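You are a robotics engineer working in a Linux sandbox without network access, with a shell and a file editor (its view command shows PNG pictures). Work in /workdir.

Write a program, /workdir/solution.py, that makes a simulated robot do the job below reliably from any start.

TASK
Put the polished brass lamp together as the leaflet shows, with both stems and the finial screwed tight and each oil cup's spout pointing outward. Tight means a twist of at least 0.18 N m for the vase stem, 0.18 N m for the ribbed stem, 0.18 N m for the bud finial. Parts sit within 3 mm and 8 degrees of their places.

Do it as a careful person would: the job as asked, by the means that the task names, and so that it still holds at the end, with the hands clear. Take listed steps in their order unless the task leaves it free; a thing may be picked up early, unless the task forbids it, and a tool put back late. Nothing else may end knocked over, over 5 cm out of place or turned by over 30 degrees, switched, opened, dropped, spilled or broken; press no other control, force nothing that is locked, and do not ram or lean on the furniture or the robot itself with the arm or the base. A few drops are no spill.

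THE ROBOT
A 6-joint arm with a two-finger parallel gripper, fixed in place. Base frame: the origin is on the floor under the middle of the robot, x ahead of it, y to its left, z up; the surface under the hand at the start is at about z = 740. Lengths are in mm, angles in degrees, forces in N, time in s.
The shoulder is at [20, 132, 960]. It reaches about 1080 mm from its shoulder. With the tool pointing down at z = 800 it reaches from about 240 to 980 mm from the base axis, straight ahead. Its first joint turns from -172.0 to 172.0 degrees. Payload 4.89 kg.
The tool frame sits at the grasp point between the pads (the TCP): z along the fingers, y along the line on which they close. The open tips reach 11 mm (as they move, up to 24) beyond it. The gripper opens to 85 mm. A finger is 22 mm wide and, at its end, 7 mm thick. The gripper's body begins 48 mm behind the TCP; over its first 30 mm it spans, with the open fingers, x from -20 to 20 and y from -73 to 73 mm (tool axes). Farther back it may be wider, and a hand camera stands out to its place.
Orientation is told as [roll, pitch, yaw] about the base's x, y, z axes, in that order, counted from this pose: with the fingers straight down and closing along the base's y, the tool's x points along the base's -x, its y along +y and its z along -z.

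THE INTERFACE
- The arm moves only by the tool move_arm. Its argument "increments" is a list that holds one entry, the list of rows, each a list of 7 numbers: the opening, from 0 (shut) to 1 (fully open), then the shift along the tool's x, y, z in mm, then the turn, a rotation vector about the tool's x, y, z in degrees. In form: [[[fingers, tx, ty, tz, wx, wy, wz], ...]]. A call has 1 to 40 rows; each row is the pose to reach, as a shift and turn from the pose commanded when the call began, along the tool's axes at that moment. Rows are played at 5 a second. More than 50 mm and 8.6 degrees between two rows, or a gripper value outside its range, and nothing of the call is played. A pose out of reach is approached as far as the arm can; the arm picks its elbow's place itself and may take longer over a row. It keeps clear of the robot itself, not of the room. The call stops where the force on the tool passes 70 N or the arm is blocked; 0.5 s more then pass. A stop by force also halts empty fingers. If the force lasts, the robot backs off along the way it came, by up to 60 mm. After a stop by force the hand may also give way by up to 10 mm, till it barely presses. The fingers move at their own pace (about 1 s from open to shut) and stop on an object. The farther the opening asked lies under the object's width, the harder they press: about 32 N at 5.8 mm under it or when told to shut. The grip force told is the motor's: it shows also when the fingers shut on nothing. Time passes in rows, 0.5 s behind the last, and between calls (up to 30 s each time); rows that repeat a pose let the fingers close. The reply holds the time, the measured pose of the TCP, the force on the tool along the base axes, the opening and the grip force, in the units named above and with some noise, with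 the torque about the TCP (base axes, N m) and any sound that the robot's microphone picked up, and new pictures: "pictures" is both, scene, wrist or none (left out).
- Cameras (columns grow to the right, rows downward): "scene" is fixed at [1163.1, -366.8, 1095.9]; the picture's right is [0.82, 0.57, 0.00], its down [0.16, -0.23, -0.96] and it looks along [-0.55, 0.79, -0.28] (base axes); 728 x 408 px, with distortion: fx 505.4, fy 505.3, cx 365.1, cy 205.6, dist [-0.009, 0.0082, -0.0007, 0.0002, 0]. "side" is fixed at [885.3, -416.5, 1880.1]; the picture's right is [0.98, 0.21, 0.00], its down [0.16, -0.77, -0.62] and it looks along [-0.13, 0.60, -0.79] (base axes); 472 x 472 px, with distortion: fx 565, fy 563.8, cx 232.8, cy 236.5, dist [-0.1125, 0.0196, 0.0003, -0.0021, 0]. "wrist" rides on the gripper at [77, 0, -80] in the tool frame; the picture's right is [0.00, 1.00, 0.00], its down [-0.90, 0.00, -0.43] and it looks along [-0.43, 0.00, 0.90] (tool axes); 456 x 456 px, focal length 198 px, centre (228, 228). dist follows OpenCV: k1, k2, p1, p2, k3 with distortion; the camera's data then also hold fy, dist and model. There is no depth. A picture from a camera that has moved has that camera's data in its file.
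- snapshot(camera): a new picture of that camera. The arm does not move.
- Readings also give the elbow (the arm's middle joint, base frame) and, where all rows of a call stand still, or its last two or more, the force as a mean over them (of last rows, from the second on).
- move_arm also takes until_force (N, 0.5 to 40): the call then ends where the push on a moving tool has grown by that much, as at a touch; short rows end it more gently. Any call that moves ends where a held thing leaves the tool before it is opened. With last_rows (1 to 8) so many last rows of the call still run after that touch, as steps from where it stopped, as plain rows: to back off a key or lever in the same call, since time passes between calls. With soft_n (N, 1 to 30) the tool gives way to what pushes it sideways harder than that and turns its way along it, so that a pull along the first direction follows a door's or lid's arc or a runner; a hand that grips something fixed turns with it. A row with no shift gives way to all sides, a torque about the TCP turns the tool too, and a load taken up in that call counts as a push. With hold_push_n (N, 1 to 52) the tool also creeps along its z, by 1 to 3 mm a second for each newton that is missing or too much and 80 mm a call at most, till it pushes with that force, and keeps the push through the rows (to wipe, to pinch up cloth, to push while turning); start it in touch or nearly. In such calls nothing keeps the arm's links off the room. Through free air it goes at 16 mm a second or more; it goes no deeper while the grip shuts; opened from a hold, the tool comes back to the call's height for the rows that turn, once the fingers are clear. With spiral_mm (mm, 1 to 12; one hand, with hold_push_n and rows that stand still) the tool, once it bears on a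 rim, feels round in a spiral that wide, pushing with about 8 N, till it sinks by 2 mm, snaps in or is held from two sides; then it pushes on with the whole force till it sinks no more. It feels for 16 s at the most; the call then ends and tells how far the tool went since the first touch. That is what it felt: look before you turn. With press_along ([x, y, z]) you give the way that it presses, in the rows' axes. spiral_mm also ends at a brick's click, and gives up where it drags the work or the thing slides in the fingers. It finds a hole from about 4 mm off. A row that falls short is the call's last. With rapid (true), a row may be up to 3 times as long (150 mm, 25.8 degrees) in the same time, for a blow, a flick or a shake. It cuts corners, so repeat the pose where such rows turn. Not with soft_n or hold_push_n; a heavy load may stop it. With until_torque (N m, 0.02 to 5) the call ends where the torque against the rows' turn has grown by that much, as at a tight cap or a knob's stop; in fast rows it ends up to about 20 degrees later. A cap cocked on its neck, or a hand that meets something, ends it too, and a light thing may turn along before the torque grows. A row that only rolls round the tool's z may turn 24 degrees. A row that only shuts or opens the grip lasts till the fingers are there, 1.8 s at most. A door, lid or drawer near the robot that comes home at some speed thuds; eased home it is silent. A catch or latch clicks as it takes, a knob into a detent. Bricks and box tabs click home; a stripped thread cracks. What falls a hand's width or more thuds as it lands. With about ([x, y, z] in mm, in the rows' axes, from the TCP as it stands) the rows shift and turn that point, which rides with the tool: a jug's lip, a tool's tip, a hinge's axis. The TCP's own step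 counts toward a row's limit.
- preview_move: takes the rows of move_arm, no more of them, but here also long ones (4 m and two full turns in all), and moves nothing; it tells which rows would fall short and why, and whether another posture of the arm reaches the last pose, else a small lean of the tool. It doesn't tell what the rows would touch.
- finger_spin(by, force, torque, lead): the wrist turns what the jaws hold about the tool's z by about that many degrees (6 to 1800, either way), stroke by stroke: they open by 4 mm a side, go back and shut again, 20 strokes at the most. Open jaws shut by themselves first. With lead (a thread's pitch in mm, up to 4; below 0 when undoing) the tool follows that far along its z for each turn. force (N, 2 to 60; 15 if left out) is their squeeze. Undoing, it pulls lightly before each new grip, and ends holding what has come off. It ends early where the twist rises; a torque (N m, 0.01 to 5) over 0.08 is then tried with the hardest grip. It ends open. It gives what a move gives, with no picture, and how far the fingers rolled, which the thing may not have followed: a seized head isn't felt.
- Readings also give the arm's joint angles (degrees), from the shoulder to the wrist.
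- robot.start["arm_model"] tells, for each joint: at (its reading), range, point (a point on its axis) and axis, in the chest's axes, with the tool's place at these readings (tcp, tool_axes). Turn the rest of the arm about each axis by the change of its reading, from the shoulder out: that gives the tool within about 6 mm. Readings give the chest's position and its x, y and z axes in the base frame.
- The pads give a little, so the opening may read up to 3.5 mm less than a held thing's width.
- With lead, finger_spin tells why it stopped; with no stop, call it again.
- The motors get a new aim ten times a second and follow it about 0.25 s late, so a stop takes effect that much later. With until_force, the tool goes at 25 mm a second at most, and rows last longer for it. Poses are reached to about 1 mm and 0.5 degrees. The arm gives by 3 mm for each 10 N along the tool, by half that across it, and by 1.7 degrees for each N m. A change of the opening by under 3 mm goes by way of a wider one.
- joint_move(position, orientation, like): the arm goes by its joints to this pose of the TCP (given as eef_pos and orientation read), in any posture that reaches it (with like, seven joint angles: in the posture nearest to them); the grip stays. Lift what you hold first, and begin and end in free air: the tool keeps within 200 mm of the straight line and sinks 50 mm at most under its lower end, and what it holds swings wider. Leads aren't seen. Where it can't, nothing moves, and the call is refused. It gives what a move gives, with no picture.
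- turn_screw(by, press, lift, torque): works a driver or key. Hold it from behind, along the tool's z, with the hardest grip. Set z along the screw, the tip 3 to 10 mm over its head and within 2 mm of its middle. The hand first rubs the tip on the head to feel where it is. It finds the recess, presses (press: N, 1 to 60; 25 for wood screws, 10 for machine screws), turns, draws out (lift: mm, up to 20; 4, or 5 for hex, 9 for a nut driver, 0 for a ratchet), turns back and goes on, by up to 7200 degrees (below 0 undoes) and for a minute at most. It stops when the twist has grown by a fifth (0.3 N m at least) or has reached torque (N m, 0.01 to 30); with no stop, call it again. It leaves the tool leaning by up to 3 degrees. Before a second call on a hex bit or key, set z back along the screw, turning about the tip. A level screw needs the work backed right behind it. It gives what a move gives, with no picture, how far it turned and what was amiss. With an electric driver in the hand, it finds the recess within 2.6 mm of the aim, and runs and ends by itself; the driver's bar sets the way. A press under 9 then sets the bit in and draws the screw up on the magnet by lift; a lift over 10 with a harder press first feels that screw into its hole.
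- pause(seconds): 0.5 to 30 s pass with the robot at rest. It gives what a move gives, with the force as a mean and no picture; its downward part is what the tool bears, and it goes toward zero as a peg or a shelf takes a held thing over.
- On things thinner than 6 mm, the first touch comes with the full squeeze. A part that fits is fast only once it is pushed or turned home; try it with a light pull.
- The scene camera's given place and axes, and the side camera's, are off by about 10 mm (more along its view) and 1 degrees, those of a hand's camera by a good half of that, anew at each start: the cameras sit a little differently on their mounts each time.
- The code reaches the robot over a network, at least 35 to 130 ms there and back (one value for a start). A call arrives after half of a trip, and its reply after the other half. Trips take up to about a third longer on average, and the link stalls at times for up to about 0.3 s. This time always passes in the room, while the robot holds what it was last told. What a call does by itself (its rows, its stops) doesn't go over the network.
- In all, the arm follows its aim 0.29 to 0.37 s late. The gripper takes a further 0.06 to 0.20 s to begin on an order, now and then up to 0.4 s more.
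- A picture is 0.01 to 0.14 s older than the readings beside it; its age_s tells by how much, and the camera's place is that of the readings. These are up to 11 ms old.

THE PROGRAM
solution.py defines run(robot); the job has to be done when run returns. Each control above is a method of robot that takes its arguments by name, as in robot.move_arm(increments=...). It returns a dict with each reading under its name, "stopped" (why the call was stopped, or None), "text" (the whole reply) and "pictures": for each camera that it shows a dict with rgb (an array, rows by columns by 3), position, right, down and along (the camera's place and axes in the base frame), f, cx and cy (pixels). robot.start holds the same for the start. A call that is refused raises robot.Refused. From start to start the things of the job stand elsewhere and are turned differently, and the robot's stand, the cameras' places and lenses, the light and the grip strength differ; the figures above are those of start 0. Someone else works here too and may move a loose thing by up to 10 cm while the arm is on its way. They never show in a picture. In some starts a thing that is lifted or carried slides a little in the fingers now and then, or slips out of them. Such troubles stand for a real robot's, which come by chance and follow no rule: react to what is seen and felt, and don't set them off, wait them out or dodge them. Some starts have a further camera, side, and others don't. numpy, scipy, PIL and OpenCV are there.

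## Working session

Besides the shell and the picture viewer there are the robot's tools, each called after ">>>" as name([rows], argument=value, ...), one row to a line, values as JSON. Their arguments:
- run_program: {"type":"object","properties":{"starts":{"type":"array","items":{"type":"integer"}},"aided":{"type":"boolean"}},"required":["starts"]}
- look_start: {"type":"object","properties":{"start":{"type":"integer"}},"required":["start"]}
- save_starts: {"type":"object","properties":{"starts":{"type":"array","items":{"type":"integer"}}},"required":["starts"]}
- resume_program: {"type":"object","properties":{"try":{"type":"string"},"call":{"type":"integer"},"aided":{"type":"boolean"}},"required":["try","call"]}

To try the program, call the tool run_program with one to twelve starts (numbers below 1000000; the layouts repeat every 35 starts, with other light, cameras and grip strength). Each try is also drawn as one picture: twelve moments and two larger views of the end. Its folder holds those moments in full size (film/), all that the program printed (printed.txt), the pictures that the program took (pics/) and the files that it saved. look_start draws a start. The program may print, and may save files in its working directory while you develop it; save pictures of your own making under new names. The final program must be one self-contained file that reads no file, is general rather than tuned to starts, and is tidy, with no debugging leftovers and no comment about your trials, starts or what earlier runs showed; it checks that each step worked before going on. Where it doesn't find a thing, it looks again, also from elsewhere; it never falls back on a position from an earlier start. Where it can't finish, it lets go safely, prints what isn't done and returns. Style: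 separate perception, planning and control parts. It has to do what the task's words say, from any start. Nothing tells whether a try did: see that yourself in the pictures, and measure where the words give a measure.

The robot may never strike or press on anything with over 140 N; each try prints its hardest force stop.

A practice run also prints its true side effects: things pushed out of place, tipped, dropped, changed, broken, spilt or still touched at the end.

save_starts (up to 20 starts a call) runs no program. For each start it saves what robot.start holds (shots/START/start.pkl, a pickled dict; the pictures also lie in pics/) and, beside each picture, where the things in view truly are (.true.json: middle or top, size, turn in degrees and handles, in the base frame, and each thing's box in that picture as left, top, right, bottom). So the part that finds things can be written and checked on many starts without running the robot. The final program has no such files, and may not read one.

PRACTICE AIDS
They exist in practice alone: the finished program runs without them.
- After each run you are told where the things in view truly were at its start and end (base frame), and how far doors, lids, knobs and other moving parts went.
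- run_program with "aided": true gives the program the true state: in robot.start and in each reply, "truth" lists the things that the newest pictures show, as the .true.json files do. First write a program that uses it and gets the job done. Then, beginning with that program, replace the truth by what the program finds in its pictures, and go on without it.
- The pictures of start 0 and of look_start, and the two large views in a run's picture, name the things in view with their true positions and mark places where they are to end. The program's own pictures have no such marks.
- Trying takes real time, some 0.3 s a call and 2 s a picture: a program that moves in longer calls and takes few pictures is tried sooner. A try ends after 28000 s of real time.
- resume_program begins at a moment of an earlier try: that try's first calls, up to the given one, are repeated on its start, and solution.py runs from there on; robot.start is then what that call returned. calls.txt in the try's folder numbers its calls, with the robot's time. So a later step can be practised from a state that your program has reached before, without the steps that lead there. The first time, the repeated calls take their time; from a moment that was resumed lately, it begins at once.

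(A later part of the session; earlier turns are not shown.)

View /workdir/tmp/w165.png

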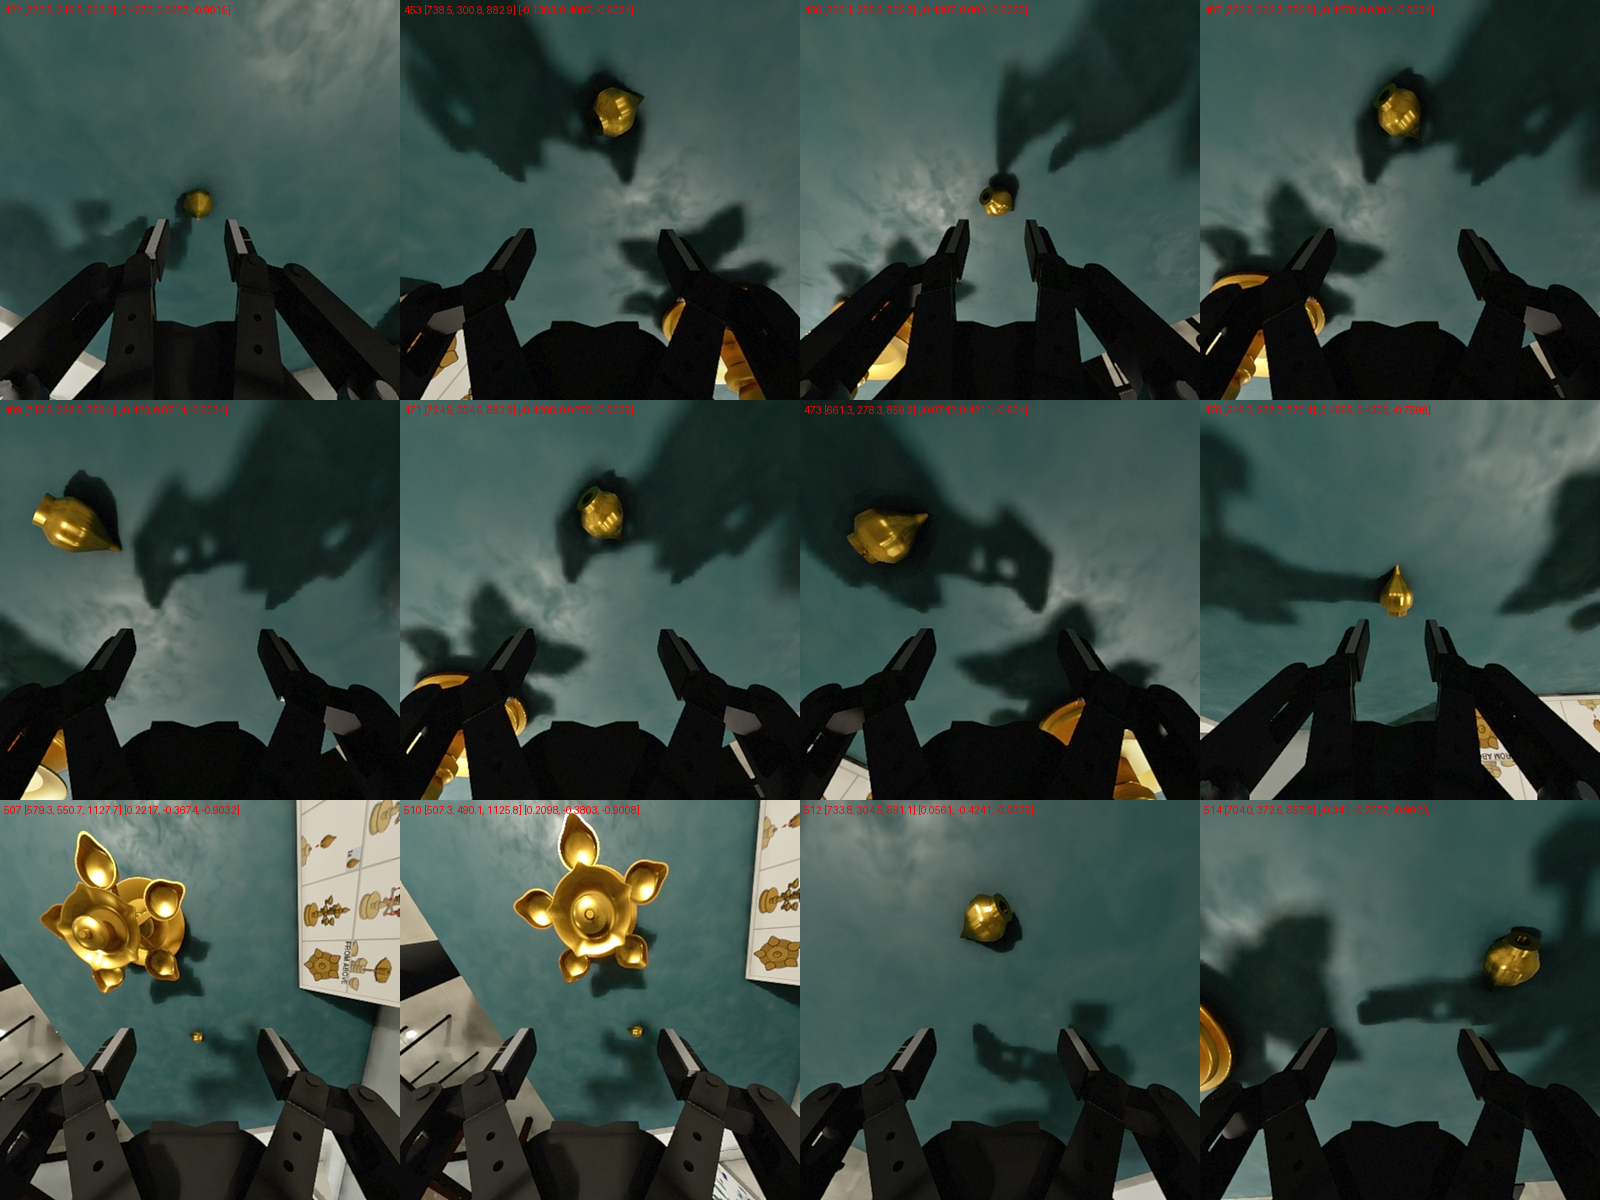

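```bash
cd /workdir && ls && wc -l src/* && diff solution.py tmp/solution_035.py && echo same && cat src/00_head*
```

```text
build.sh
dev
pics
runs
shots
solution.py
src
start0
tmp
tools
  304 src/00_head.py
  394 src/10_perception.py
  560 src/20_planning.py
  116 src/30_control.py
  595 src/40_job.py
 1969 total
same
"""Puts the brass lamp together as its leaflet shows.

Order of the leaflet: foot, drip plate, large bead, vase stem, five-armed ring, ribbed stem,
five oil cups, lipped bowl, small bead, bud finial.

The file has five parts: shapes, perception, planning, control, and the job itself.
Lengths are in mm, angles in degrees, forces in N and torques in N m.
"""
import re
from dataclasses import dataclass
from functools import cached_property, partial
from typing import NamedTuple

import cv2
import numpy as np
from scipy import ndimage, sparse
from scipy.sparse.csgraph import dijkstra
from scipy.spatial import cKDTree
from scipy.spatial.transform import Rotation

TABLE = 740.0
UP = np.array([0.0, 0.0, 1.0])


class Setback(Exception):
    """A step did not work; the job looks again and repeats it."""


# ======================================================================================
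# Shapes
# ======================================================================================

def wrap(angle, period=360.0):
    return (angle + period / 2) % period - period / 2


def heading(angle):
    angle = np.radians(angle)
    return np.stack([np.cos(angle), np.sin(angle), np.zeros_like(angle)], -1)


def inclined(direction, angle):
    """Unit vectors that lean from straight up by angle, toward the bearing direction."""
    angle = np.radians(angle)[..., None]
    return heading(direction) * np.sin(angle) + UP * np.cos(angle)


def bearing(vector):
    return np.degrees(np.arctan2(vector[..., 1], vector[..., 0]))


def rotation(vector):
    return Rotation.from_rotvec(vector, degrees=True).as_matrix()


def unit(vector):
    return vector / np.linalg.norm(vector, axis=-1, keepdims=True)


def flat_distance(a, b):
    return np.hypot(a[..., 0] - b[..., 0], a[..., 1] - b[..., 1])


def combinations(*choices):
    """Every combination of the choices, as one flat array for each."""
    return [grid.ravel() for grid in np.meshgrid(*choices, indexing="ij")]


class Pose(NamedTuple):
    """A place p and axes R (columns) in the base frame; both may be stacks of many."""
    p: np.ndarray
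    R: np.ndarray

    @staticmethod
    def upright(place, yaw=0.0, height=0.0):
        return Pose(np.array([place[0], place[1], TABLE + height]), rotation(UP * yaw))

    @property
    def yaw(self):
        return bearing(self.R[..., 0])

    @property
    def tilt(self):
        return np.degrees(np.arccos(np.clip(self.R[..., 2, 2], -1, 1)))

    def apply(self, points):
        return self.p[..., None, :] + points @ np.swapaxes(self.R, -1, -2)

    def then(self, other):
        return Pose(self.p + (self.R @ other.p[..., None])[..., 0], self.R @ other.R)

    def inverse(self):
        return Pose(-self.p @ self.R, self.R.T)

    def shifted(self, shift):
        return Pose(self.p + shift, self.R)

    def raised(self, height):
        return self.shifted(UP * height)

    def at(self, index):
        return Pose(self.p[index], self.R[index])


def stacked(poses):
    return Pose(np.array([pose.p for pose in poses]), np.array([pose.R for pose in poses]))


def circle(radius, z, x=0.0):
    count = 96 if radius > 45 else 40 if radius > 5 else 20
    return heading(np.arange(count) * 360.0 / count) * radius + [x, 0.0, z]


def lathe(*profile, x=0.0):
    """The convex pieces of a turned body with this (radius, height) profile."""
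    return [np.r_[circle(*low, x), circle(*high, x)] for low, high in zip(profile, profile[1:])]


def rod(bottom, top):
    return lathe((3.35, bottom), (3.35, top - 0.6), (2.8, top))


def spout(rim, height, half_angle, root, tip, tip_radius):
    """A lip drawn out of a bowl's rim along +x; root is (radius, height) of its lowest point."""
    edge = np.r_[heading(np.array([-half_angle, half_angle])) * rim,
                 heading(np.linspace(-55, 55, 9)) * tip_radius + [tip - tip_radius, 0, 0]]
    return [np.r_[edge + UP * height, edge + UP * (height - 1), [[root[0], 0, root[1]]]]]


def five_times(pieces):
    return [piece @ rotation(UP * 72.0 * k).T for k in range(5) for piece in pieces]


def slab(*sections):
    """A convex piece through level rectangles, each given as (x0, x1, y0, y1, z)."""
    return [np.array([(x, y, z) for x0, x1, y0, y1, z in sections
                      for x in (x0, x1) for y in (y0, y1)], float)]


@dataclass(frozen=True, eq=False)
class Kind:
    """A kind of part. Its frame has the origin in the middle of its underside, z up."""
    name: str
    pieces: list        # convex point sets whose union is the part
    steps: tuple        # (radius, top) of a stack of cylinders that encloses it
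    width: float        # its width between the pads
    tip: float          # the height of the fingertips in a grasp
    waist: float        # the height at which the pads bear on it
    seat: float = 0.0   # the height of its underside in the finished lamp
    entry: float = 0.0  # the height of the rod's or peg's top that it is lowered onto
    period: float = 0.0  # the turn after which it looks the same; 0 for a round part
    rests: tuple = ()   # the tilts in which it may come to lie after a fall
    thread: float = 0.0  # the length by which it is screwed down

    @property
    def radius(self):
        return max(radius for radius, _ in self.steps)

    @property
    def height(self):
        return self.steps[-1][1]

    @cached_property
    def points(self):
        return np.concatenate(self.pieces)

    def cylinders(self, pose):
        """Upright cylinders (x, y, radius, bottom, top) that enclose it, for each of the poses."""
        radii, tops = np.array(self.steps, float).T
        half = np.diff(tops, prepend=0.0) / 2
        x, y, z = np.moveaxis(pose.apply(UP * (tops - half)[:, None]), -1, 0)
        lean = np.radians(pose.tilt)[..., None]
        rise = half * np.abs(np.cos(lean)) + radii * np.sin(lean)
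        return np.stack([x, y, np.minimum(radii + half * np.sin(lean), np.hypot(radii, half)),
                         z - rise, z + rise], -1)


PEG_CIRCLE = 66.0   # the radius at which the ring's pegs stand
CUP_FOOT = 22.0     # the width of a cup's foot
BOWL_TURN = 4.0     # of the bowl's lips from the ring's arms
PITCH = 1.25        # of the threads

FOOT = Kind("lamp foot",
            lathe((72, 0), (72, 5.3), (65, 8), (63.6, 12), (50, 18), (30, 24), (22, 28), (24, 30),
                  (24, 32)) + rod(32, 79),
            ((72, 12), (62, 20), (44, 26), (24, 32), (4, 79)), width=7, tip=35, waist=45)
PLATE = Kind("drip plate", lathe((40, 0), (75.2, 9.2)) + lathe((15, 0), (15, 21), (14, 22)),
             ((76, 10), (15, 22)), width=29.5, tip=7, waist=15, seat=32, entry=79)
LARGE_BEAD = Kind("large bead",
                  lathe((11, 0), (18.5, 2.5), (21.7, 5.3), (22.1, 7.5), (21.7, 9.7), (18.5, 12.8),
                        (11, 15)),
                  ((22, 15),), width=43, tip=2, waist=7.5, seat=54, entry=79, rests=(90,))
VASE = Kind("vase stem",
            lathe((11.5, 0), (17.5, 6), (18, 12), (17.3, 17), (9.7, 36), (9.9, 42.3), (15.7, 46),
                  (16, 50)) + rod(50, 82),
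            ((18, 50), (4, 82)), width=36, tip=11.2, waist=12, seat=69, entry=79, rests=(93,),
            thread=5.0)
RING = Kind("five-armed ring",
            lathe((13.5, 0), (13.5, 22)) + five_times(
                slab((8, 9, -5.2, 5.2, 0), (8, 9, -5.2, 5.2, 6), (60, 61, -2.6, 2.6, 0),
                     (60, 61, -2.6, 2.6, 6))
                + lathe((11.2, 0), (11.2, 6), x=PEG_CIRCLE)
                + lathe((3.4, 6), (3.4, 15), x=PEG_CIRCLE)),
            ((78, 15), (14, 22)), width=27, tip=8.5, waist=15, seat=119, entry=151, period=72)
RIBBED = Kind("ribbed stem",
              lathe((11, 0), (15, 5), (12, 9), (15, 15), (12, 19), (15, 25), (12, 30), (15, 35),
                    (12, 40), (15.2, 45)) + rod(45, 90),
              ((15, 45), (4, 90)), width=29, tip=21, waist=33, seat=141, entry=151, rests=(90,),
              thread=5.0)
CUP = Kind("oil cup",
           lathe((10, 0), (11, 3), (8.4, 7), (8.3, 11), (15.3, 14), (19.5, 18), (22, 25),
                 (22.3, 28)) + spout(22.3, 28, 38.5, (14, 14), 31.3, 7.2),
           ((12, 11), (31, 28)), width=44, tip=14, waist=25, seat=125, entry=134, period=360,
           rests=(61, 180))
BOWL = Kind("lipped bowl",
            lathe((22, 0), (32, 5), (40, 12), (40, 13.3)) + lathe((11, 0), (11, 24))
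            + five_times(spout(40, 13.3, 11, (30, 6), 44.8, 2.7)),
            ((45, 14), (11, 24)), width=22, tip=9, waist=17, seat=186, entry=231, period=72)
SMALL_BEAD = Kind("small bead",
                  lathe((8.5, 0), (13.3, 1.8), (15.6, 4.3), (15.9, 6), (15.6, 7.7), (13.3, 10.2),
                        (8.5, 12)),
                  ((16, 12),), width=31, tip=1.8, waist=6, seat=210, entry=231, rests=(90,))
FINIAL = Kind("bud finial",
              lathe((9, 0), (9, 3), (12.8, 9.5), (14.5, 16), (13.5, 21), (8.8, 29), (3.5, 37),
                    (1.2, 43.5)),
              ((15, 28), (9, 44)), width=28, tip=5, waist=16, seat=222, entry=231,
              rests=(72, 97, 119), thread=7.5)

ORDER = (FOOT, PLATE, LARGE_BEAD, VASE, RING, RIBBED, *[CUP] * 5, BOWL, SMALL_BEAD, FINIAL)


@dataclass(eq=False)
class Part:
    kind: Kind
    pose: Pose

    @staticmethod
    def resting(kind, place, axes):
        """The part on the table with these axes, its waist over place."""
        x, y, _ = place - axes[:, 2] * kind.waist
        return Part(kind, Pose(np.array([x, y, TABLE - (kind.points @ axes[2]).min()]), axes))

    @property
    def tipped(self):
        return self.pose.tilt > 25

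    def pieces(self):
        return [self.pose.apply(piece) for piece in self.kind.pieces]

    def middle(self):
        return self.pose.p + self.pose.R[:, 2] * self.kind.waist

    def distance_to(self, other):
        return flat_distance(self.middle(), other.middle())

    def turned(self, angle):
        return Part(self.kind, Pose(self.pose.p, rotation(UP * angle) @ self.pose.R))


def joined(parts):
    """The parts of the lamp as one part, in the frame of the first."""
    base = parts[0].pose
    pieces = [base.inverse().apply(piece) for part in parts for piece in part.pieces()]
    points = np.concatenate(pieces)
    steps = ((np.hypot(*points[:, :2].T).max(), points[:, 2].max()),)
    period = 72 if any(part.kind is RING for part in parts) else 0
    return Part(Kind("lamp", pieces, steps, FOOT.width, FOOT.tip, FOOT.waist, period=period), base)


class Leaflet(NamedTuple):
    """The leaning board: the middle of its lower edge, with x toward its back."""
    pose: Pose
    HALF_WIDTH, HEIGHT, LEAN = 218.0, 268.0, 30.0

    def corners(self, margin):
        side, back = self.HALF_WIDTH + margin, self.HEIGHT * np.tan(np.radians(self.LEAN))
        return self.pose.apply(np.array([(x, y, z) for y in (-side, side) for x, z in (
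            (-margin / 2, 0), (back + 60, 0), (back, self.HEIGHT + margin))]))

    def distance(self, points):
        back, side, up = np.moveaxis((points - self.pose.p) @ self.pose.R, -1, 0)
        lean = np.radians(self.LEAN)
        return np.maximum.reduce([up * np.sin(lean) - back * np.cos(lean),
                                  np.abs(side) - self.HALF_WIDTH, up - self.HEIGHT])


OPEN = 85.0


def tip_reach(opening):
    """How far the fingertips stand out beyond the TCP; they swing on links 57 mm long."""
    return np.sqrt(57.15 ** 2 - (opening / 2 - 4.93) ** 2) - 32.45


def hand_pieces(opening):
    """The convex pieces of the gripper that its camera sees, in the tool frame."""
    gap, tip = opening / 2, tip_reach(opening)
    knuckle = (-14, 14, gap - 1, gap + 26, tip - 38)
    finger = (slab((-11.5, 11.5, gap, gap + 9, tip), knuckle)
              + slab(knuckle, (-20, 20, 5, 76, -48)))
    return (finger + [piece * [1, -1, 1] for piece in finger]
            + slab((-20, 20, -76, 76, -48), (-20, 30, -76, 76, -78)))
```

```bash
cd /workdir && cat src/20_planning*
```

```text
# ======================================================================================
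# Planning
# ======================================================================================

SHOULDER = np.array([60.0, 0.0, 960.0])
UPPER_ARM, FOREARM, SIDE_STEP, WRIST, TOOL = 425.0, 392.0, 134.0, 100.0, 242.0
ROLL_LIMIT = 168.0
LEAST_BEND = 14.0       # of the elbow, to keep off the stretched arm
LAMP_SPANS = 445.0, 830.0   # how near to and far from the first joint the lamp can be built
JAW_ROOM = 13.0         # how much wider than a part the fingers open
HOVER = 14.0            # the gap kept over what is approached


# ---- the arm ----

def arm_axes(place, axis):
    """The wrist point from the shoulder, the arm plane's normal, and the fifth joint's axis."""
    wrist = place - TOOL * axis - SHOULDER
    span = np.maximum(np.linalg.norm(wrist[..., :2], axis=-1), SIDE_STEP)
    normal = heading(bearing(wrist) - np.degrees(np.arcsin(SIDE_STEP / span)) + 90)
    return wrist, normal, unit(np.cross(axis, normal))


def tool_pose(place, axis, roll):
    """The pose with the fingers along axis and the last joint at roll."""
    inward = -arm_axes(place, axis)[2]
    roll = np.radians(roll)[..., None]
    x = inward * np.cos(roll) + np.cross(axis, inward) * np.sin(roll)
    return Pose(place, np.stack([x, np.cross(axis, x), np.broadcast_to(axis, x.shape)], -1))


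def overhead(angle, span, roll):
    """The hand high over the table, at this bearing and distance from the shoulder."""
    return tool_pose(SHOULDER + heading(angle) * span + UP * 150, -UP, np.array(roll))


def roll_of(pose):
    x, axis = pose.R[..., 0], pose.R[..., 2]
    inward = -arm_axes(pose.p, axis)[2]
    return np.degrees(np.arctan2((x * np.cross(axis, inward)).sum(-1), (x * inward).sum(-1)))


class Posture(NamedTuple):
    balls: np.ndarray   # centres of balls that enclose the arm's links
    bend: np.ndarray    # of the elbow
    ahead: np.ndarray   # how far the elbow is ahead of the shoulder


def posture(pose):
    wrist, normal, outward = arm_axes(pose.p, pose.R[..., 2])
    knee = wrist - WRIST * outward
    end = knee - SIDE_STEP * normal
    span = np.linalg.norm(end, axis=-1, keepdims=True)
    cosine = (span ** 2 - UPPER_ARM ** 2 - FOREARM ** 2) / (2 * UPPER_ARM * FOREARM)
    along = np.minimum((span ** 2 + UPPER_ARM ** 2 - FOREARM ** 2) / (2 * span), UPPER_ARM)
    elbow = (end * along + np.cross(end, normal) * np.sqrt(UPPER_ARM ** 2 - along ** 2)) / span
    balls = [wrist, (wrist + knee) / 2, knee, (knee + end) / 2]
    balls += [end + (elbow - end) * share for share in np.linspace(0, 1, 8)]
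    bend = np.degrees(np.arccos(np.clip(cosine[..., 0], -1, 1)))
    return Posture(np.stack(balls, -2) + SHOULDER, bend, (elbow * np.cross(normal, UP)).sum(-1))


def reachable(pose, slack=0.0):
    """Whether the arm gets there without stretching, folding up, or leaning back on its stand."""
    _, bend, ahead = posture(pose)
    stand = np.interp(bearing(pose.p - SHOULDER), (45, 60, 95, 120), (-150, -95, -95, -35))
    return ((bend > LEAST_BEND - slack) & (bend < 150 + slack) & (ahead > stand - 2 * slack)
            & (np.abs(roll_of(pose)) < ROLL_LIMIT + slack))


def hand_balls(opening):
    """Balls (x, y, z, radius) in the tool frame: those of the fingertips, and the others."""
    gap, tip = opening / 2, tip_reach(opening)
    pads = [(x, side * (gap + 4), tip - back, 4.5)
            for side in (-1, 1) for x in (-7.5, 0, 7.5) for back in (4, 12, 20)]
    body = [(x, side * (gap + out), tip - back, radius) for side in (-1, 1) for x in (-5, 5)
            for out, back, radius in ((7, 30, 9), (14, 46, 14))]
    body += [(0, y, -68, 23) for y in (-54, -27, 0, 27, 54)]
    body += [(0, y, -100, 36) for y in (-28, 28)] + [(0, 0, z, 45) for z in (-140, -190)]
    body += [(84, 0, -94, 25), (50, 0, -115, 22)]
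    return np.array(pads, float), np.array(body, float)


def tip_height(pose, opening):
    """The height of the fingers' lowest corner over the table."""
    return (pose.p[..., 2] + pose.R[..., 2, 2] * tip_reach(opening) - 11 * np.abs(pose.R[..., 2, 0])
            - TABLE)


# ---- obstacles and routes ----

class Room:
    """The obstacles for one move: parts as upright cylinders, the leaflet and the table.

    unknown is the height up to which the table may bear parts that have not been found yet.
    """

    def __init__(self, parts, leaflet, unknown=0.0):
        floor = [(0, 0, 1e4, -1e4, TABLE + unknown if unknown else 0)]
        bodies = [part.kind.cylinders(part.pose) for part in parts]
        self.cylinders = np.concatenate([floor, *bodies])
        self.leaflet = leaflet

    def gaps(self, middle, radius, bottom, top):
        """How far beside, and how far over or under, each obstacle these cylinders are."""
        beside = flat_distance(middle[..., None, :], self.cylinders) - self.cylinders[:, 2]
        return beside - radius[..., None], np.maximum(bottom[..., None] - self.cylinders[:, 4],
                                                      self.cylinders[:, 3] - top[..., None])

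    def distance(self, points):
        beside, above = self.gaps(points, np.zeros(1), points[..., 2], points[..., 2])
        gap = (np.hypot(np.maximum(beside, 0), np.maximum(above, 0))
               + np.minimum(np.maximum(beside, above), 0)).min(-1)
        return gap if self.leaflet is None else np.minimum(gap, self.leaflet.distance(points))

    def clearance(self, pose, opening, load=None):
        """The least gap between the room and the robot with its load, for each pose."""
        pads, body = hand_balls(opening)
        links = posture(pose).balls
        centres = np.concatenate([pose.apply(body[:, :3]), links], -2)
        radii = np.r_[body[:, 3], np.full(links.shape[-2], 54.0)]
        gaps = [np.minimum(self.distance(centres), centres[..., 2] - TABLE + 6) - radii,
                self.distance(pose.apply(pads[:, :3])) - pads[:, 3]]
        if load is not None:
            cylinders = load.kind.cylinders(pose.then(load.pose))
            x, y, radius, bottom, top = np.moveaxis(cylinders, -1, 0)
            middle = np.stack([x, y, top], -1)
            gaps += [np.maximum(*self.gaps(middle, radius, bottom, top)).min(-1),
                     self.leaflet.distance(middle) - 0.87 * radius, bottom - TABLE + 4]
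        return np.concatenate(gaps, -1).min(-1)

    def overhang(self, pose, load):
        """Whether the load is over one of the parts, or nearly so."""
        middle = pose.then(load.pose).p
        beside = flat_distance(middle[..., None, :], self.cylinders[1:]) - self.cylinders[1:, 2]
        return (beside < load.kind.radius + 25).any(-1)


def blended(start, goal, places, shares):
    """Poses at these places, with the lean and the last joint's roll part of the way to goal's."""
    first, last = roll_of(start), roll_of(goal)
    return tool_pose(places, unit(start.R[:, 2] + (goal.R[:, 2] - start.R[:, 2]) * shares[:, None]),
                     first + (last - first) * shares)


def between(start, goal, step, turn_step):
    """Poses on the straight way to goal; the last joint turns the way that stays in its range."""
    first, last = roll_of(start), roll_of(goal)
    turn = Rotation.from_matrix(goal.R @ start.R.T).as_rotvec(degrees=True)
    lean = np.degrees(np.linalg.norm(goal.R[:, 2] - start.R[:, 2]))
    swing = abs(wrap(bearing(goal.p - SHOULDER) - bearing(start.p - SHOULDER)))
    count = int(max(np.linalg.norm(goal.p - start.p) / step, np.linalg.norm(turn) / turn_step,
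                    np.hypot(abs(last - first) + 1.2 * swing, lean) / turn_step)) + 1
    share = np.arange(1, count + 1)[:, None] / count
    direct = Pose(start.p + (goal.p - start.p) * share, rotation(turn * share) @ start.R)
    rolls = np.r_[first, roll_of(direct)]
    if np.abs(np.diff(rolls)).max() < 30 and np.abs(rolls).max() < ROLL_LIMIT + 4:
        return direct
    return blended(start, goal, direct.p, share[:, 0])


class Route:
    """The search for a free way from start to goal, on a lattice of poses round them.

    A load is carried low, and round other things rather than over them.
    """
    SPACING = 40.0

    def __init__(self, room, start, goal, opening, load=None):
        self.room, self.start, self.goal, self.opening, self.load = room, start, goal, opening, load
        self.ends = room.clearance(stacked([start, goal]), opening, load)
        self.lowest, self.highest = sorted([start.p[2], goal.p[2]])

    def free(self, poses, margin, slack):
        """Whether the poses keep the margin; near the two ends, their own gaps will do."""
        needed = np.minimum(self.ends[0] + 0.15 * flat_distance(poses.p, self.start.p),
                            self.ends[1] + 0.15 * flat_distance(poses.p, self.goal.p)) - 1.0
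        free = reachable(poses, slack)
        free[free] = (self.room.clearance(poses.at(free), self.opening, self.load)
                      >= np.minimum(needed, margin)[free])
        return free

    def toll(self, poses):
        """The cost of each millimetre of the way at these poses."""
        if self.load is None:
            return np.ones(len(poses.p))
        return 1 + (poses.p[:, 2] - self.lowest) / 50 + 2.0 * self.room.overhang(poses, self.load)

    def passable(self, start, goal, margin, budget=np.inf):
        leg = between(start, goal, 8.0, 4.0)
        return (self.toll(leg).mean() * np.linalg.norm(goal.p - start.p) <= budget
                and self.free(leg, margin, 7.0).all())

    def lattice(self):
        """The lattice's poses and indices, and the numbers of start and goal among them."""
        span = (self.goal.p - self.start.p) * [1, 1, 0] + 1e-6
        count = int(np.linalg.norm(span) / self.SPACING) + 1
        along = unit(span) * self.SPACING
        levels = np.r_[self.lowest + np.array([20, 45, 80, 125, 180, 250]),
                       self.highest + np.array([35, 80, 150])]
        ends = np.array([self.start.p[2], self.goal.p[2] + 1e-6])
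        levels = np.sort(np.r_[ends, levels[np.abs(levels[:, None] - ends).min(1) > 10]])
        i, j, k = combinations(np.arange(-5, count + 6), np.arange(-6, 7), np.arange(len(levels)))
        share = np.clip(i / count, 0, 1)
        places = (self.start.p + span * share[:, None] + along * (i - share * count)[:, None]
                  + np.cross(UP, along) * j[:, None])
        places[:, 2] = levels[k]
        first, last = (np.argmax((i == step) & (j == 0) & (levels[k] == level))
                       for step, level in zip((0, count), ends))
        return blended(self.start, self.goal, places, share), np.c_[i, j, k], first, last

    def search(self, margin):
        """Waypoints that keep this margin, or None."""
        poses, indices, first, last = self.lattice()
        free = self.free(poses, margin, 4.0)
        free[[first, last]] = True
        a, b = cKDTree(indices).query_pairs(1.8, output_type="ndarray").T
        a, b = a[free[a] & free[b]], b[free[a] & free[b]]
        toll = self.toll(poses)
        costs = (np.linalg.norm(poses.p[a] - poses.p[b], axis=1) + 1) * (toll[a] + toll[b]) / 2
        for _ in range(150):
            graph = sparse.csr_matrix((costs, (a, b)), shape=(len(free),) * 2)
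            to_goal, following = dijkstra(graph, False, last, return_predecessors=True)
            if to_goal[first] > 1e8:
                return None
            path = [first]
            while path[-1] != last:
                path.append(following[path[-1]])
            blocked = [step for step in zip(path, path[1:])
                       if not self.passable(*map(poses.at, step), margin)]
            if not blocked:
                return self.straightened([poses.at(node) for node in path], to_goal[path], margin)
            for step in blocked:
                costs[(a == min(step)) & (b == max(step))] = 1e9
        return None

    def straightened(self, path, to_goal, margin):
        """The path with every short cut taken that is free and costs hardly more."""
        way, here = [], 0
        while here < len(path) - 1:
            budgets = 1.05 * (to_goal[here] - to_goal)
            here = next((there for there in range(len(path) - 1, here + 1, -1)
                         if self.passable(path[here], path[there], margin, budgets[there])),
                        here + 1)
            way.append(path[here])
        return way

    def waypoints(self):
        if self.load is None and self.passable(self.start, self.goal, 14.0):
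            return [self.goal]
        way = self.search(12.0) or self.search(5.0)
        if way is None:
            raise Setback("no free way for the hand")
        return way


def plan_withdrawal(room, hand, opening, load):
    """The nearest pose, up or back along the fingers, at which the hand is clear; or None."""
    best = None
    for direction in (UP, -hand.R[:, 2]):
        poses = stacked([hand.shifted(direction * length) for length in range(0, 201, 4)])
        poses = poses.at(slice(max(np.cumprod(reachable(poses, 7.0)).sum(), 1)))
        gaps = room.clearance(poses, opening, load)
        tips = room.distance(poses.p + hand.R[:, 2] * tip_reach(opening))
        end = np.argmax(np.minimum(np.minimum(gaps, tips), 12))
        narrowing = max(min(gaps[0], 5) - gaps[:end + 1].min() - 4, 0)
        score = 0.1 * min(gaps[end], tips[end], 12) - narrowing
        if best is None or score > best[0] + 0.01:
            best = score, poses.at(end) if end else None
    return best[1]


def plan_view(room, hand, lens, target, radius, distance, slant=0.0, roll=None, side=None):
    """A pose from which the hand camera sees the disc about target, unhidden by the fingers.

    lens is a view taken with the hand open. distance and slant (from the vertical) are wishes,
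    as are the last joint's roll and the bearing, seen from the target, of the camera's side.
    """
    outward = bearing(target - SHOULDER)
    mounted = lens.hand.inverse().then(lens.camera)
    wanted_roll = roll_of(hand) if roll is None else roll
    wanted_side = outward + 180 if side is None else side
    stretch, lean, around, tilt, rolls = combinations(
        (1, 1.25, 1.55, 1.9), slant + np.array([0, 10, 22, 36]),
        wanted_side + np.arange(0, 360, 45), (0, 22, 45),
        np.r_[np.clip(wanted_roll, -160, 160), np.arange(-160, 161, 40)])
    cost = (45 * (stretch - 1) + 1.2 * (lean - slant) + 0.25 * tilt
            + (0.04 if roll is None else 0.4) * np.abs(rolls - wanted_roll)
            + (0.01 if side is None else 0.3) * np.abs(wrap(around - wanted_side)))
    eye = target + (distance * stretch)[:, None] * inclined(around, lean)
    axis = inclined(outward, 180 - tilt)
    poses = tool_pose(eye, axis, rolls)
    poses = tool_pose(eye - poses.R @ mounted.p, axis, rolls)
    cameras = poses.then(mounted)
    rim = target + heading(np.arange(0, 360, 30)) * (radius + 6)
    local = (rim - cameras.p[:, None]) @ cameras.R
    pixels = local[..., :2] / np.maximum(local[..., 2:], 1) * lens.focal + lens.centre
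    usable = (lens.lookup(~lens.blind, pixels, 8).all(1) & reachable(poses)
              & (tip_height(poses, OPEN) > 25))
    order = np.flatnonzero(usable)[np.argsort(cost[usable], kind="stable")]
    for batch in np.array_split(order, len(order) // 100 + 1):
        for opening in (OPEN, 30.0):
            batch = batch[room.clearance(poses.at(batch), opening) > 12] if len(batch) else batch
        if len(batch):
            return poses.at(batch[0])
    raise Setback("no free pose to look from")


# ---- grasps ----

class Grasp(NamedTuple):
    pose: Pose
    approach: np.ndarray    # from the grasp to where the fingers are clear of the part
    width: float
    setting: np.ndarray     # the hand's axes to set the part down, but for any turn about z
    gap: float = 0.0


def leaning(tilt, direction):
    """The hand's axes with the tool's x toward direction, and the fingers leaning that way."""
    axis, x = inclined(direction, 180 - tilt), inclined(direction, 90 - tilt)
    return np.stack([x, np.cross(axis, x), axis], -1)


def grasp_pose(part, tilt, direction):
    """The hand on an upright part, with its waist in the middle of the pads' width.

    The pads' lowest corner is at the kind's tip height.
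    """
    kind, axes = part.kind, leaning(tilt, direction)
    sine, cosine = np.sin(np.radians(tilt)), np.cos(np.radians(tilt))
    tip = min(kind.tip, kind.waist - 9) if tilt and kind.waist > 10 else kind.tip
    rise = kind.waist - tip
    behind = -rise * sine / cosine
    ahead = min(rise * cosine / max(sine, 1e-6), 22 / cosine + behind)
    corner = part.pose.p + UP * tip - heading(direction) * (behind + ahead) / 2
    return Pose(corner + 11 * axes[..., 0] - axes[..., 2] * tip_reach(kind.width), axes)


def from_above(part):
    """The shift of the hand from a grasp to over the part."""
    top = part.pose.apply(part.kind.points)[:, 2].max()
    return UP * (top - part.middle()[2] + part.kind.waist - part.kind.tip + HOVER)


def plain_grasp(part, direction):
    pose = grasp_pose(part, 0, direction)
    return Grasp(pose, from_above(part), part.kind.width, pose.R)


def rate_grasps(room, poses, approach, width):
    """The gap that each grasp keeps on its way in; negative where it can't be made."""
    gap = np.minimum.reduce([room.clearance(poses.shifted(approach * share), width + JAW_ROOM)
                             for share in (0, 0.33, 0.67, 1)])
    return np.where(reachable(poses) & reachable(poses.shifted(approach).raised(25), 3), gap, -1.0)


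def best_grasp(room, part, poses, widths, settings, costs, sideways=True):
    """The best of these grasps, coming from above or else along the fingers; or None."""
    widths = np.broadcast_to(widths, costs.shape)
    approaches = [np.broadcast_to(from_above(part), poses.p.shape),
                  -poses.R[..., 2] * (part.kind.radius + 2 * HOVER + 10)][:1 + sideways]
    gaps = np.array([rate_grasps(room, poses, approach, widths.max()) for approach in approaches])
    scores = np.minimum(gaps, 14) - costs + 0.1 * np.minimum(posture(poses).bend, 30)
    scores[1:] -= 3
    way, k = np.unravel_index(np.argmax(np.where(gaps > 3.5, scores, -1e3)), gaps.shape)
    if gaps[way, k] <= 3.5:
        return None
    return Grasp(poses.at(k), approaches[way][k], widths[k], settings[k], gaps[way, k])


def plan_upright_grasp(room, part, hand, places=()):
    """A grasp from straight above, if possible one that lets the part get to a place; or None."""
    if part.tipped:
        return None
    if part.kind is CUP:
        turns = np.arange(-24.0, 24.1, 4.0)
        poses = grasp_pose(part, 0, part.pose.yaw + turns)
        seated = [reachable(place.then(part.pose.inverse()).then(poses), -2) for place in places]
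        costs = 0.3 * np.abs(turns) - 50 * np.any(seated, axis=0)
    else:
        poses = grasp_pose(part, 0, np.arange(0.0, 360.0, 10.0))
        costs = 0.01 * np.abs(roll_of(poses) - roll_of(hand)) + 0.02 * np.abs(roll_of(poses))
    return best_grasp(room, part, poses, part.kind.width, poses.R, costs, sideways=False)


def plan_leaning_grasp(room, part):
    """A grasp good enough to set an upright part down elsewhere; or None."""
    directions = np.arange(0.0, 360.0, 4.0)
    tilts = [tilt for tilt in (0, 20, 28, 34, 39, 44, 49, 54, 62, 70)
             if part.kind.height < 50 or not 0 < tilt < 34]
    poses = Pose(*map(np.concatenate, zip(*(grasp_pose(part, tilt, directions) for tilt in tilts))))
    tilts, directions = combinations(tilts, directions)
    costs = 0.12 * tilts
    if part.kind is CUP:
        costs += 0.5 * np.maximum(np.abs(wrap(directions - part.pose.yaw, 180)) - 35, 0)
    return best_grasp(room, part, poses, part.kind.width, poses.R, costs)


def pinching(point, axes, depth, aside, width):
    """The hand with the point that deep between its pads, and that far off their middle."""
    reach = depth - tip_reach(np.minimum(width, OPEN))
    return Pose(point + axes[..., 0] * aside[..., None] + axes[..., 2] * reach[..., None], axes)


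def awkwardness(tilt):
    return 0.15 * np.maximum(np.abs(tilt - 18) - 35, 0)


def plan_righting_grasp(room, part, must_right=False):
    """A grasp across a part that lies on its side; or None.

    The hand then swings about the line on which the fingers close, until the part is upright.
    Where there is no room for that, the part is only taken elsewhere.
    """
    kind = part.kind
    side, skew, tilt, depth, aside = combinations(
        (0, 180), (0, -25, 25, -50, 50), np.arange(-40, 76, 5), (5, 9), (-4, 0, 4))
    direction = bearing(part.pose.R[:, 2]) + side + skew
    axes = leaning(tilt, direction)
    across = (part.pose.apply(kind.points[::3]) - part.middle()) @ axes[..., 1].T
    widths = np.where((kind is CUP) | (skew != 0), np.ptp(across, axis=0), kind.width)
    centre = (across.max(0) + across.min(0)) / 2 * (skew == 0)
    poses = pinching(part.middle() + axes[..., 1] * centre[:, None], axes, depth, aside, widths)
    swung = tilt + np.where(side, -part.pose.tilt, part.pose.tilt)
    final = np.clip(swung, -33, 68)
    standing = pinching(UP * (TABLE + kind.waist), leaning(final, direction), depth, aside, widths)
    fall = np.maximum(1.5 - tip_height(standing, widths), 0)
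    rights = (skew == 0) & (np.abs(final - swung) < 13) & (fall < (7 if kind.height < 20 else 1))
    outcome = np.where(rights, fall + awkwardness(final) + np.abs(final - swung),
                       40 + 0.3 * np.abs(skew))
    costs = outcome + awkwardness(tilt) + 0.4 * np.abs(aside) + 0.5 * (9 - depth)
    usable = ((tip_height(poses, widths) > 1.5) & (widths < OPEN - JAW_ROOM) & reachable(poses)
              & (rights | (not must_right)))
    settings = leaning(np.where(rights, final, tilt), direction)
    for group in (usable & (skew == 0), usable & (skew != 0)):
        grasp = group.any() and best_grasp(room, part, poses.at(group), widths[group],
                                           settings[group], costs[group])
        if grasp:
            return grasp
    return None


def plan_turning_grasp(room, part, must_right=False):
    """A grasp on the foot of a cup that lies on its rim, to swing it onto its side; or None."""
    turn, tilt = combinations(np.arange(0.0, 360.0, 10.0), np.arange(-25, 56, 5))
    direction = part.pose.yaw + turn
    poses = pinching(part.pose.p - UP * 2, leaning(tilt, direction), np.array(6.5), np.array(0.0),
                     CUP_FOOT)
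    poses = poses.raised(np.maximum(CUP.height - 13 - tip_height(poses, CUP_FOOT), 0)[:, None])
    final = np.where(tilt < 17, np.minimum(tilt + 95, 66), np.maximum(tilt - 95, -33))
    turns = np.abs(final - tilt) >= 80
    costs = np.where(turns, 0.03 * np.abs(wrap(turn + 180 * (tilt > 17))), 40) + 0.1 * np.abs(tilt)
    group = turns | (not must_right)
    settings = leaning(np.where(turns, final, tilt), direction)
    return best_grasp(room, part, poses.at(group), CUP_FOOT, settings[group], costs[group])


def plan_any_grasp(room, part, must_right=False):
    if not part.tipped:
        return plan_leaning_grasp(room, part)
    if part.pose.tilt > 150:
        return plan_turning_grasp(room, part, must_right)
    return plan_righting_grasp(room, part, must_right)


# ---- places ----

def lamp_before(kind, site):
    """Stand-ins for the lamp as it will be when a part of this kind is fetched."""
    stage = ORDER.index(kind) + (4 if kind is CUP else 0)
    parts = [Part(other, Pose.upright(site, 0, other.seat))
             for other in ORDER[:stage] if other is not CUP]
    if CUP in ORDER[:stage]:
        parts += [Part(CUP, Pose.upright(site + heading(angle) * PEG_CIRCLE, 0, CUP.seat))
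                  for angle in np.arange(0.0, 360.0, 30.0)]
    return parts


def lamp_site(foot):
    """Where the lamp is built: where its foot stands, unless some of it would be out of reach."""
    offset = (foot.pose.p - SHOULDER) * [1, 1, 0]
    span = np.linalg.norm(offset)
    excess = span - np.clip(span, *LAMP_SPANS)
    return foot.pose.p - unit(offset) * excess if abs(excess) > 5 else foot.pose.p


def is_handy(part, others, site, leaflet, hand):
    """Whether the part can be taken from straight above when its turn comes."""
    later = [other for other in others if ORDER.index(other.kind) >= ORDER.index(part.kind)]
    room = Room(later + lamp_before(part.kind, site), leaflet)
    return (flat_distance(part.pose.p, site) > FOOT.radius + part.kind.radius + 12
            and plan_upright_grasp(room, part, hand) is not None)


def free_spots(table, room, part, loose, site):
    """Spots of the table with room for the part, the near and roomy ones first."""
    size = max(part.kind.radius, 0.6 * part.kind.height)
    spots = table.cells[::5, ::5].reshape(-1, 3)
    span = flat_distance(spots, SHOULDER)
    spots = spots[(span > 400) & (span < 850) & (table.edge_distance(spots) > size + 70)
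                  & (table.leaflet.distance(spots) > size + 60)
                  & (flat_distance(spots, site) > size + 170)]
    gaps = np.minimum.reduce([room.distance(spots + UP * 8) - size]
                             + [flat_distance(spots, other.middle()) - 120
                                for other in loose if other.tipped])
    costs = flat_distance(spots, part.pose.p) + 4 * np.maximum(55 - gaps, 0) + 1e4 * (gaps < 25)
    return spots[np.argsort(costs)[:300]]


def plan_parking(table, load, grasp, hand, loose, lamp):
    """The pose of the hand that sets its load down at the nearest free and handy spot.

    A cup that is held from above is also turned so that the last joint has room both ways.
    """
    kind, held, site = load.kind, hand.then(load.pose), lamp_site(lamp[0])
    room = Room(loose + lamp, table.leaflet)
    unwind = roll_of(hand) if kind is CUP and held.tilt < 5 and hand.tilt > 175 else 0.0
    for spot in free_spots(table, room, Part(kind, held), loose, site):
        swing = bearing(spot - SHOULDER) - bearing(held.p - SHOULDER)
        turns = swing + unwind + np.array([0, -20, 20, -50, 50, -90, 90, -135, 135, 180])
        parts = [Part.resting(kind, spot, rotation(UP * turn) @ grasp.setting @ load.pose.R)
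                 for turn in turns]
        poses = stacked([part.pose.then(load.pose.inverse()) for part in parts])
        poses = poses.raised(max(1.5 - tip_height(poses.at(0), grasp.width), 0))
        for k in np.flatnonzero(rate_grasps(room, poses, from_above(parts[0]), grasp.width) > 8):
            if (plan_any_grasp(room, parts[k], must_right=True) if parts[k].tipped
                    else is_handy(parts[k], loose, site, table.leaflet, poses.at(k))):
                return poses.at(k)
    raise Setback(f"no free spot for the {kind.name}")


def lamp_places(kind, lamp):
    """The poses in the lamp that a part of this kind may take."""
    site, first = lamp[0].pose.p, 0.0
    ring = next((part.pose for part in lamp if part.kind is RING), None)
    if kind is CUP:
        pegs = [Pose.upright(ring.p + heading(yaw) * PEG_CIRCLE, yaw, CUP.seat)
                for yaw in ring.yaw + np.arange(0.0, 360.0, 72.0)]
        pegs = [peg for peg in pegs if all(flat_distance(peg.p, part.pose.p) > 20 for part in lamp)]
        return sorted(pegs, key=lambda peg: -flat_distance(peg.p, SHOULDER))
    if kind is RING:
        first = bearing(arm_axes(site, -UP)[2]) + 180
    elif kind is BOWL:
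        first = ring.yaw + BOWL_TURN
    return [Pose.upright(site, first + yaw, kind.seat)
            for yaw in np.arange(0.0, 360.0, kind.period or 10.0)]


def plan_seating(room, load, hand, targets):
    """Of the load's target poses, the one that suits the arm best, and the hand's pose there."""
    poses = stacked([target.then(load.pose.inverse()) for target in targets])
    over = poses.raised(load.kind.entry - load.kind.seat + HOVER)
    gap = np.where(reachable(poses) & reachable(over, 3),
                   room.clearance(over, load.kind.width + JAW_ROOM), -1)
    rolling = np.abs(roll_of(poses) - roll_of(hand))
    best = np.argmax(np.minimum(gap, 8) - 0.005 * rolling - 1e3 * (gap < 0))
    if gap[best] < 0:
        raise Setback(f"the place of the {load.kind.name} is out of reach")
    return targets[best], poses.at(best)
```

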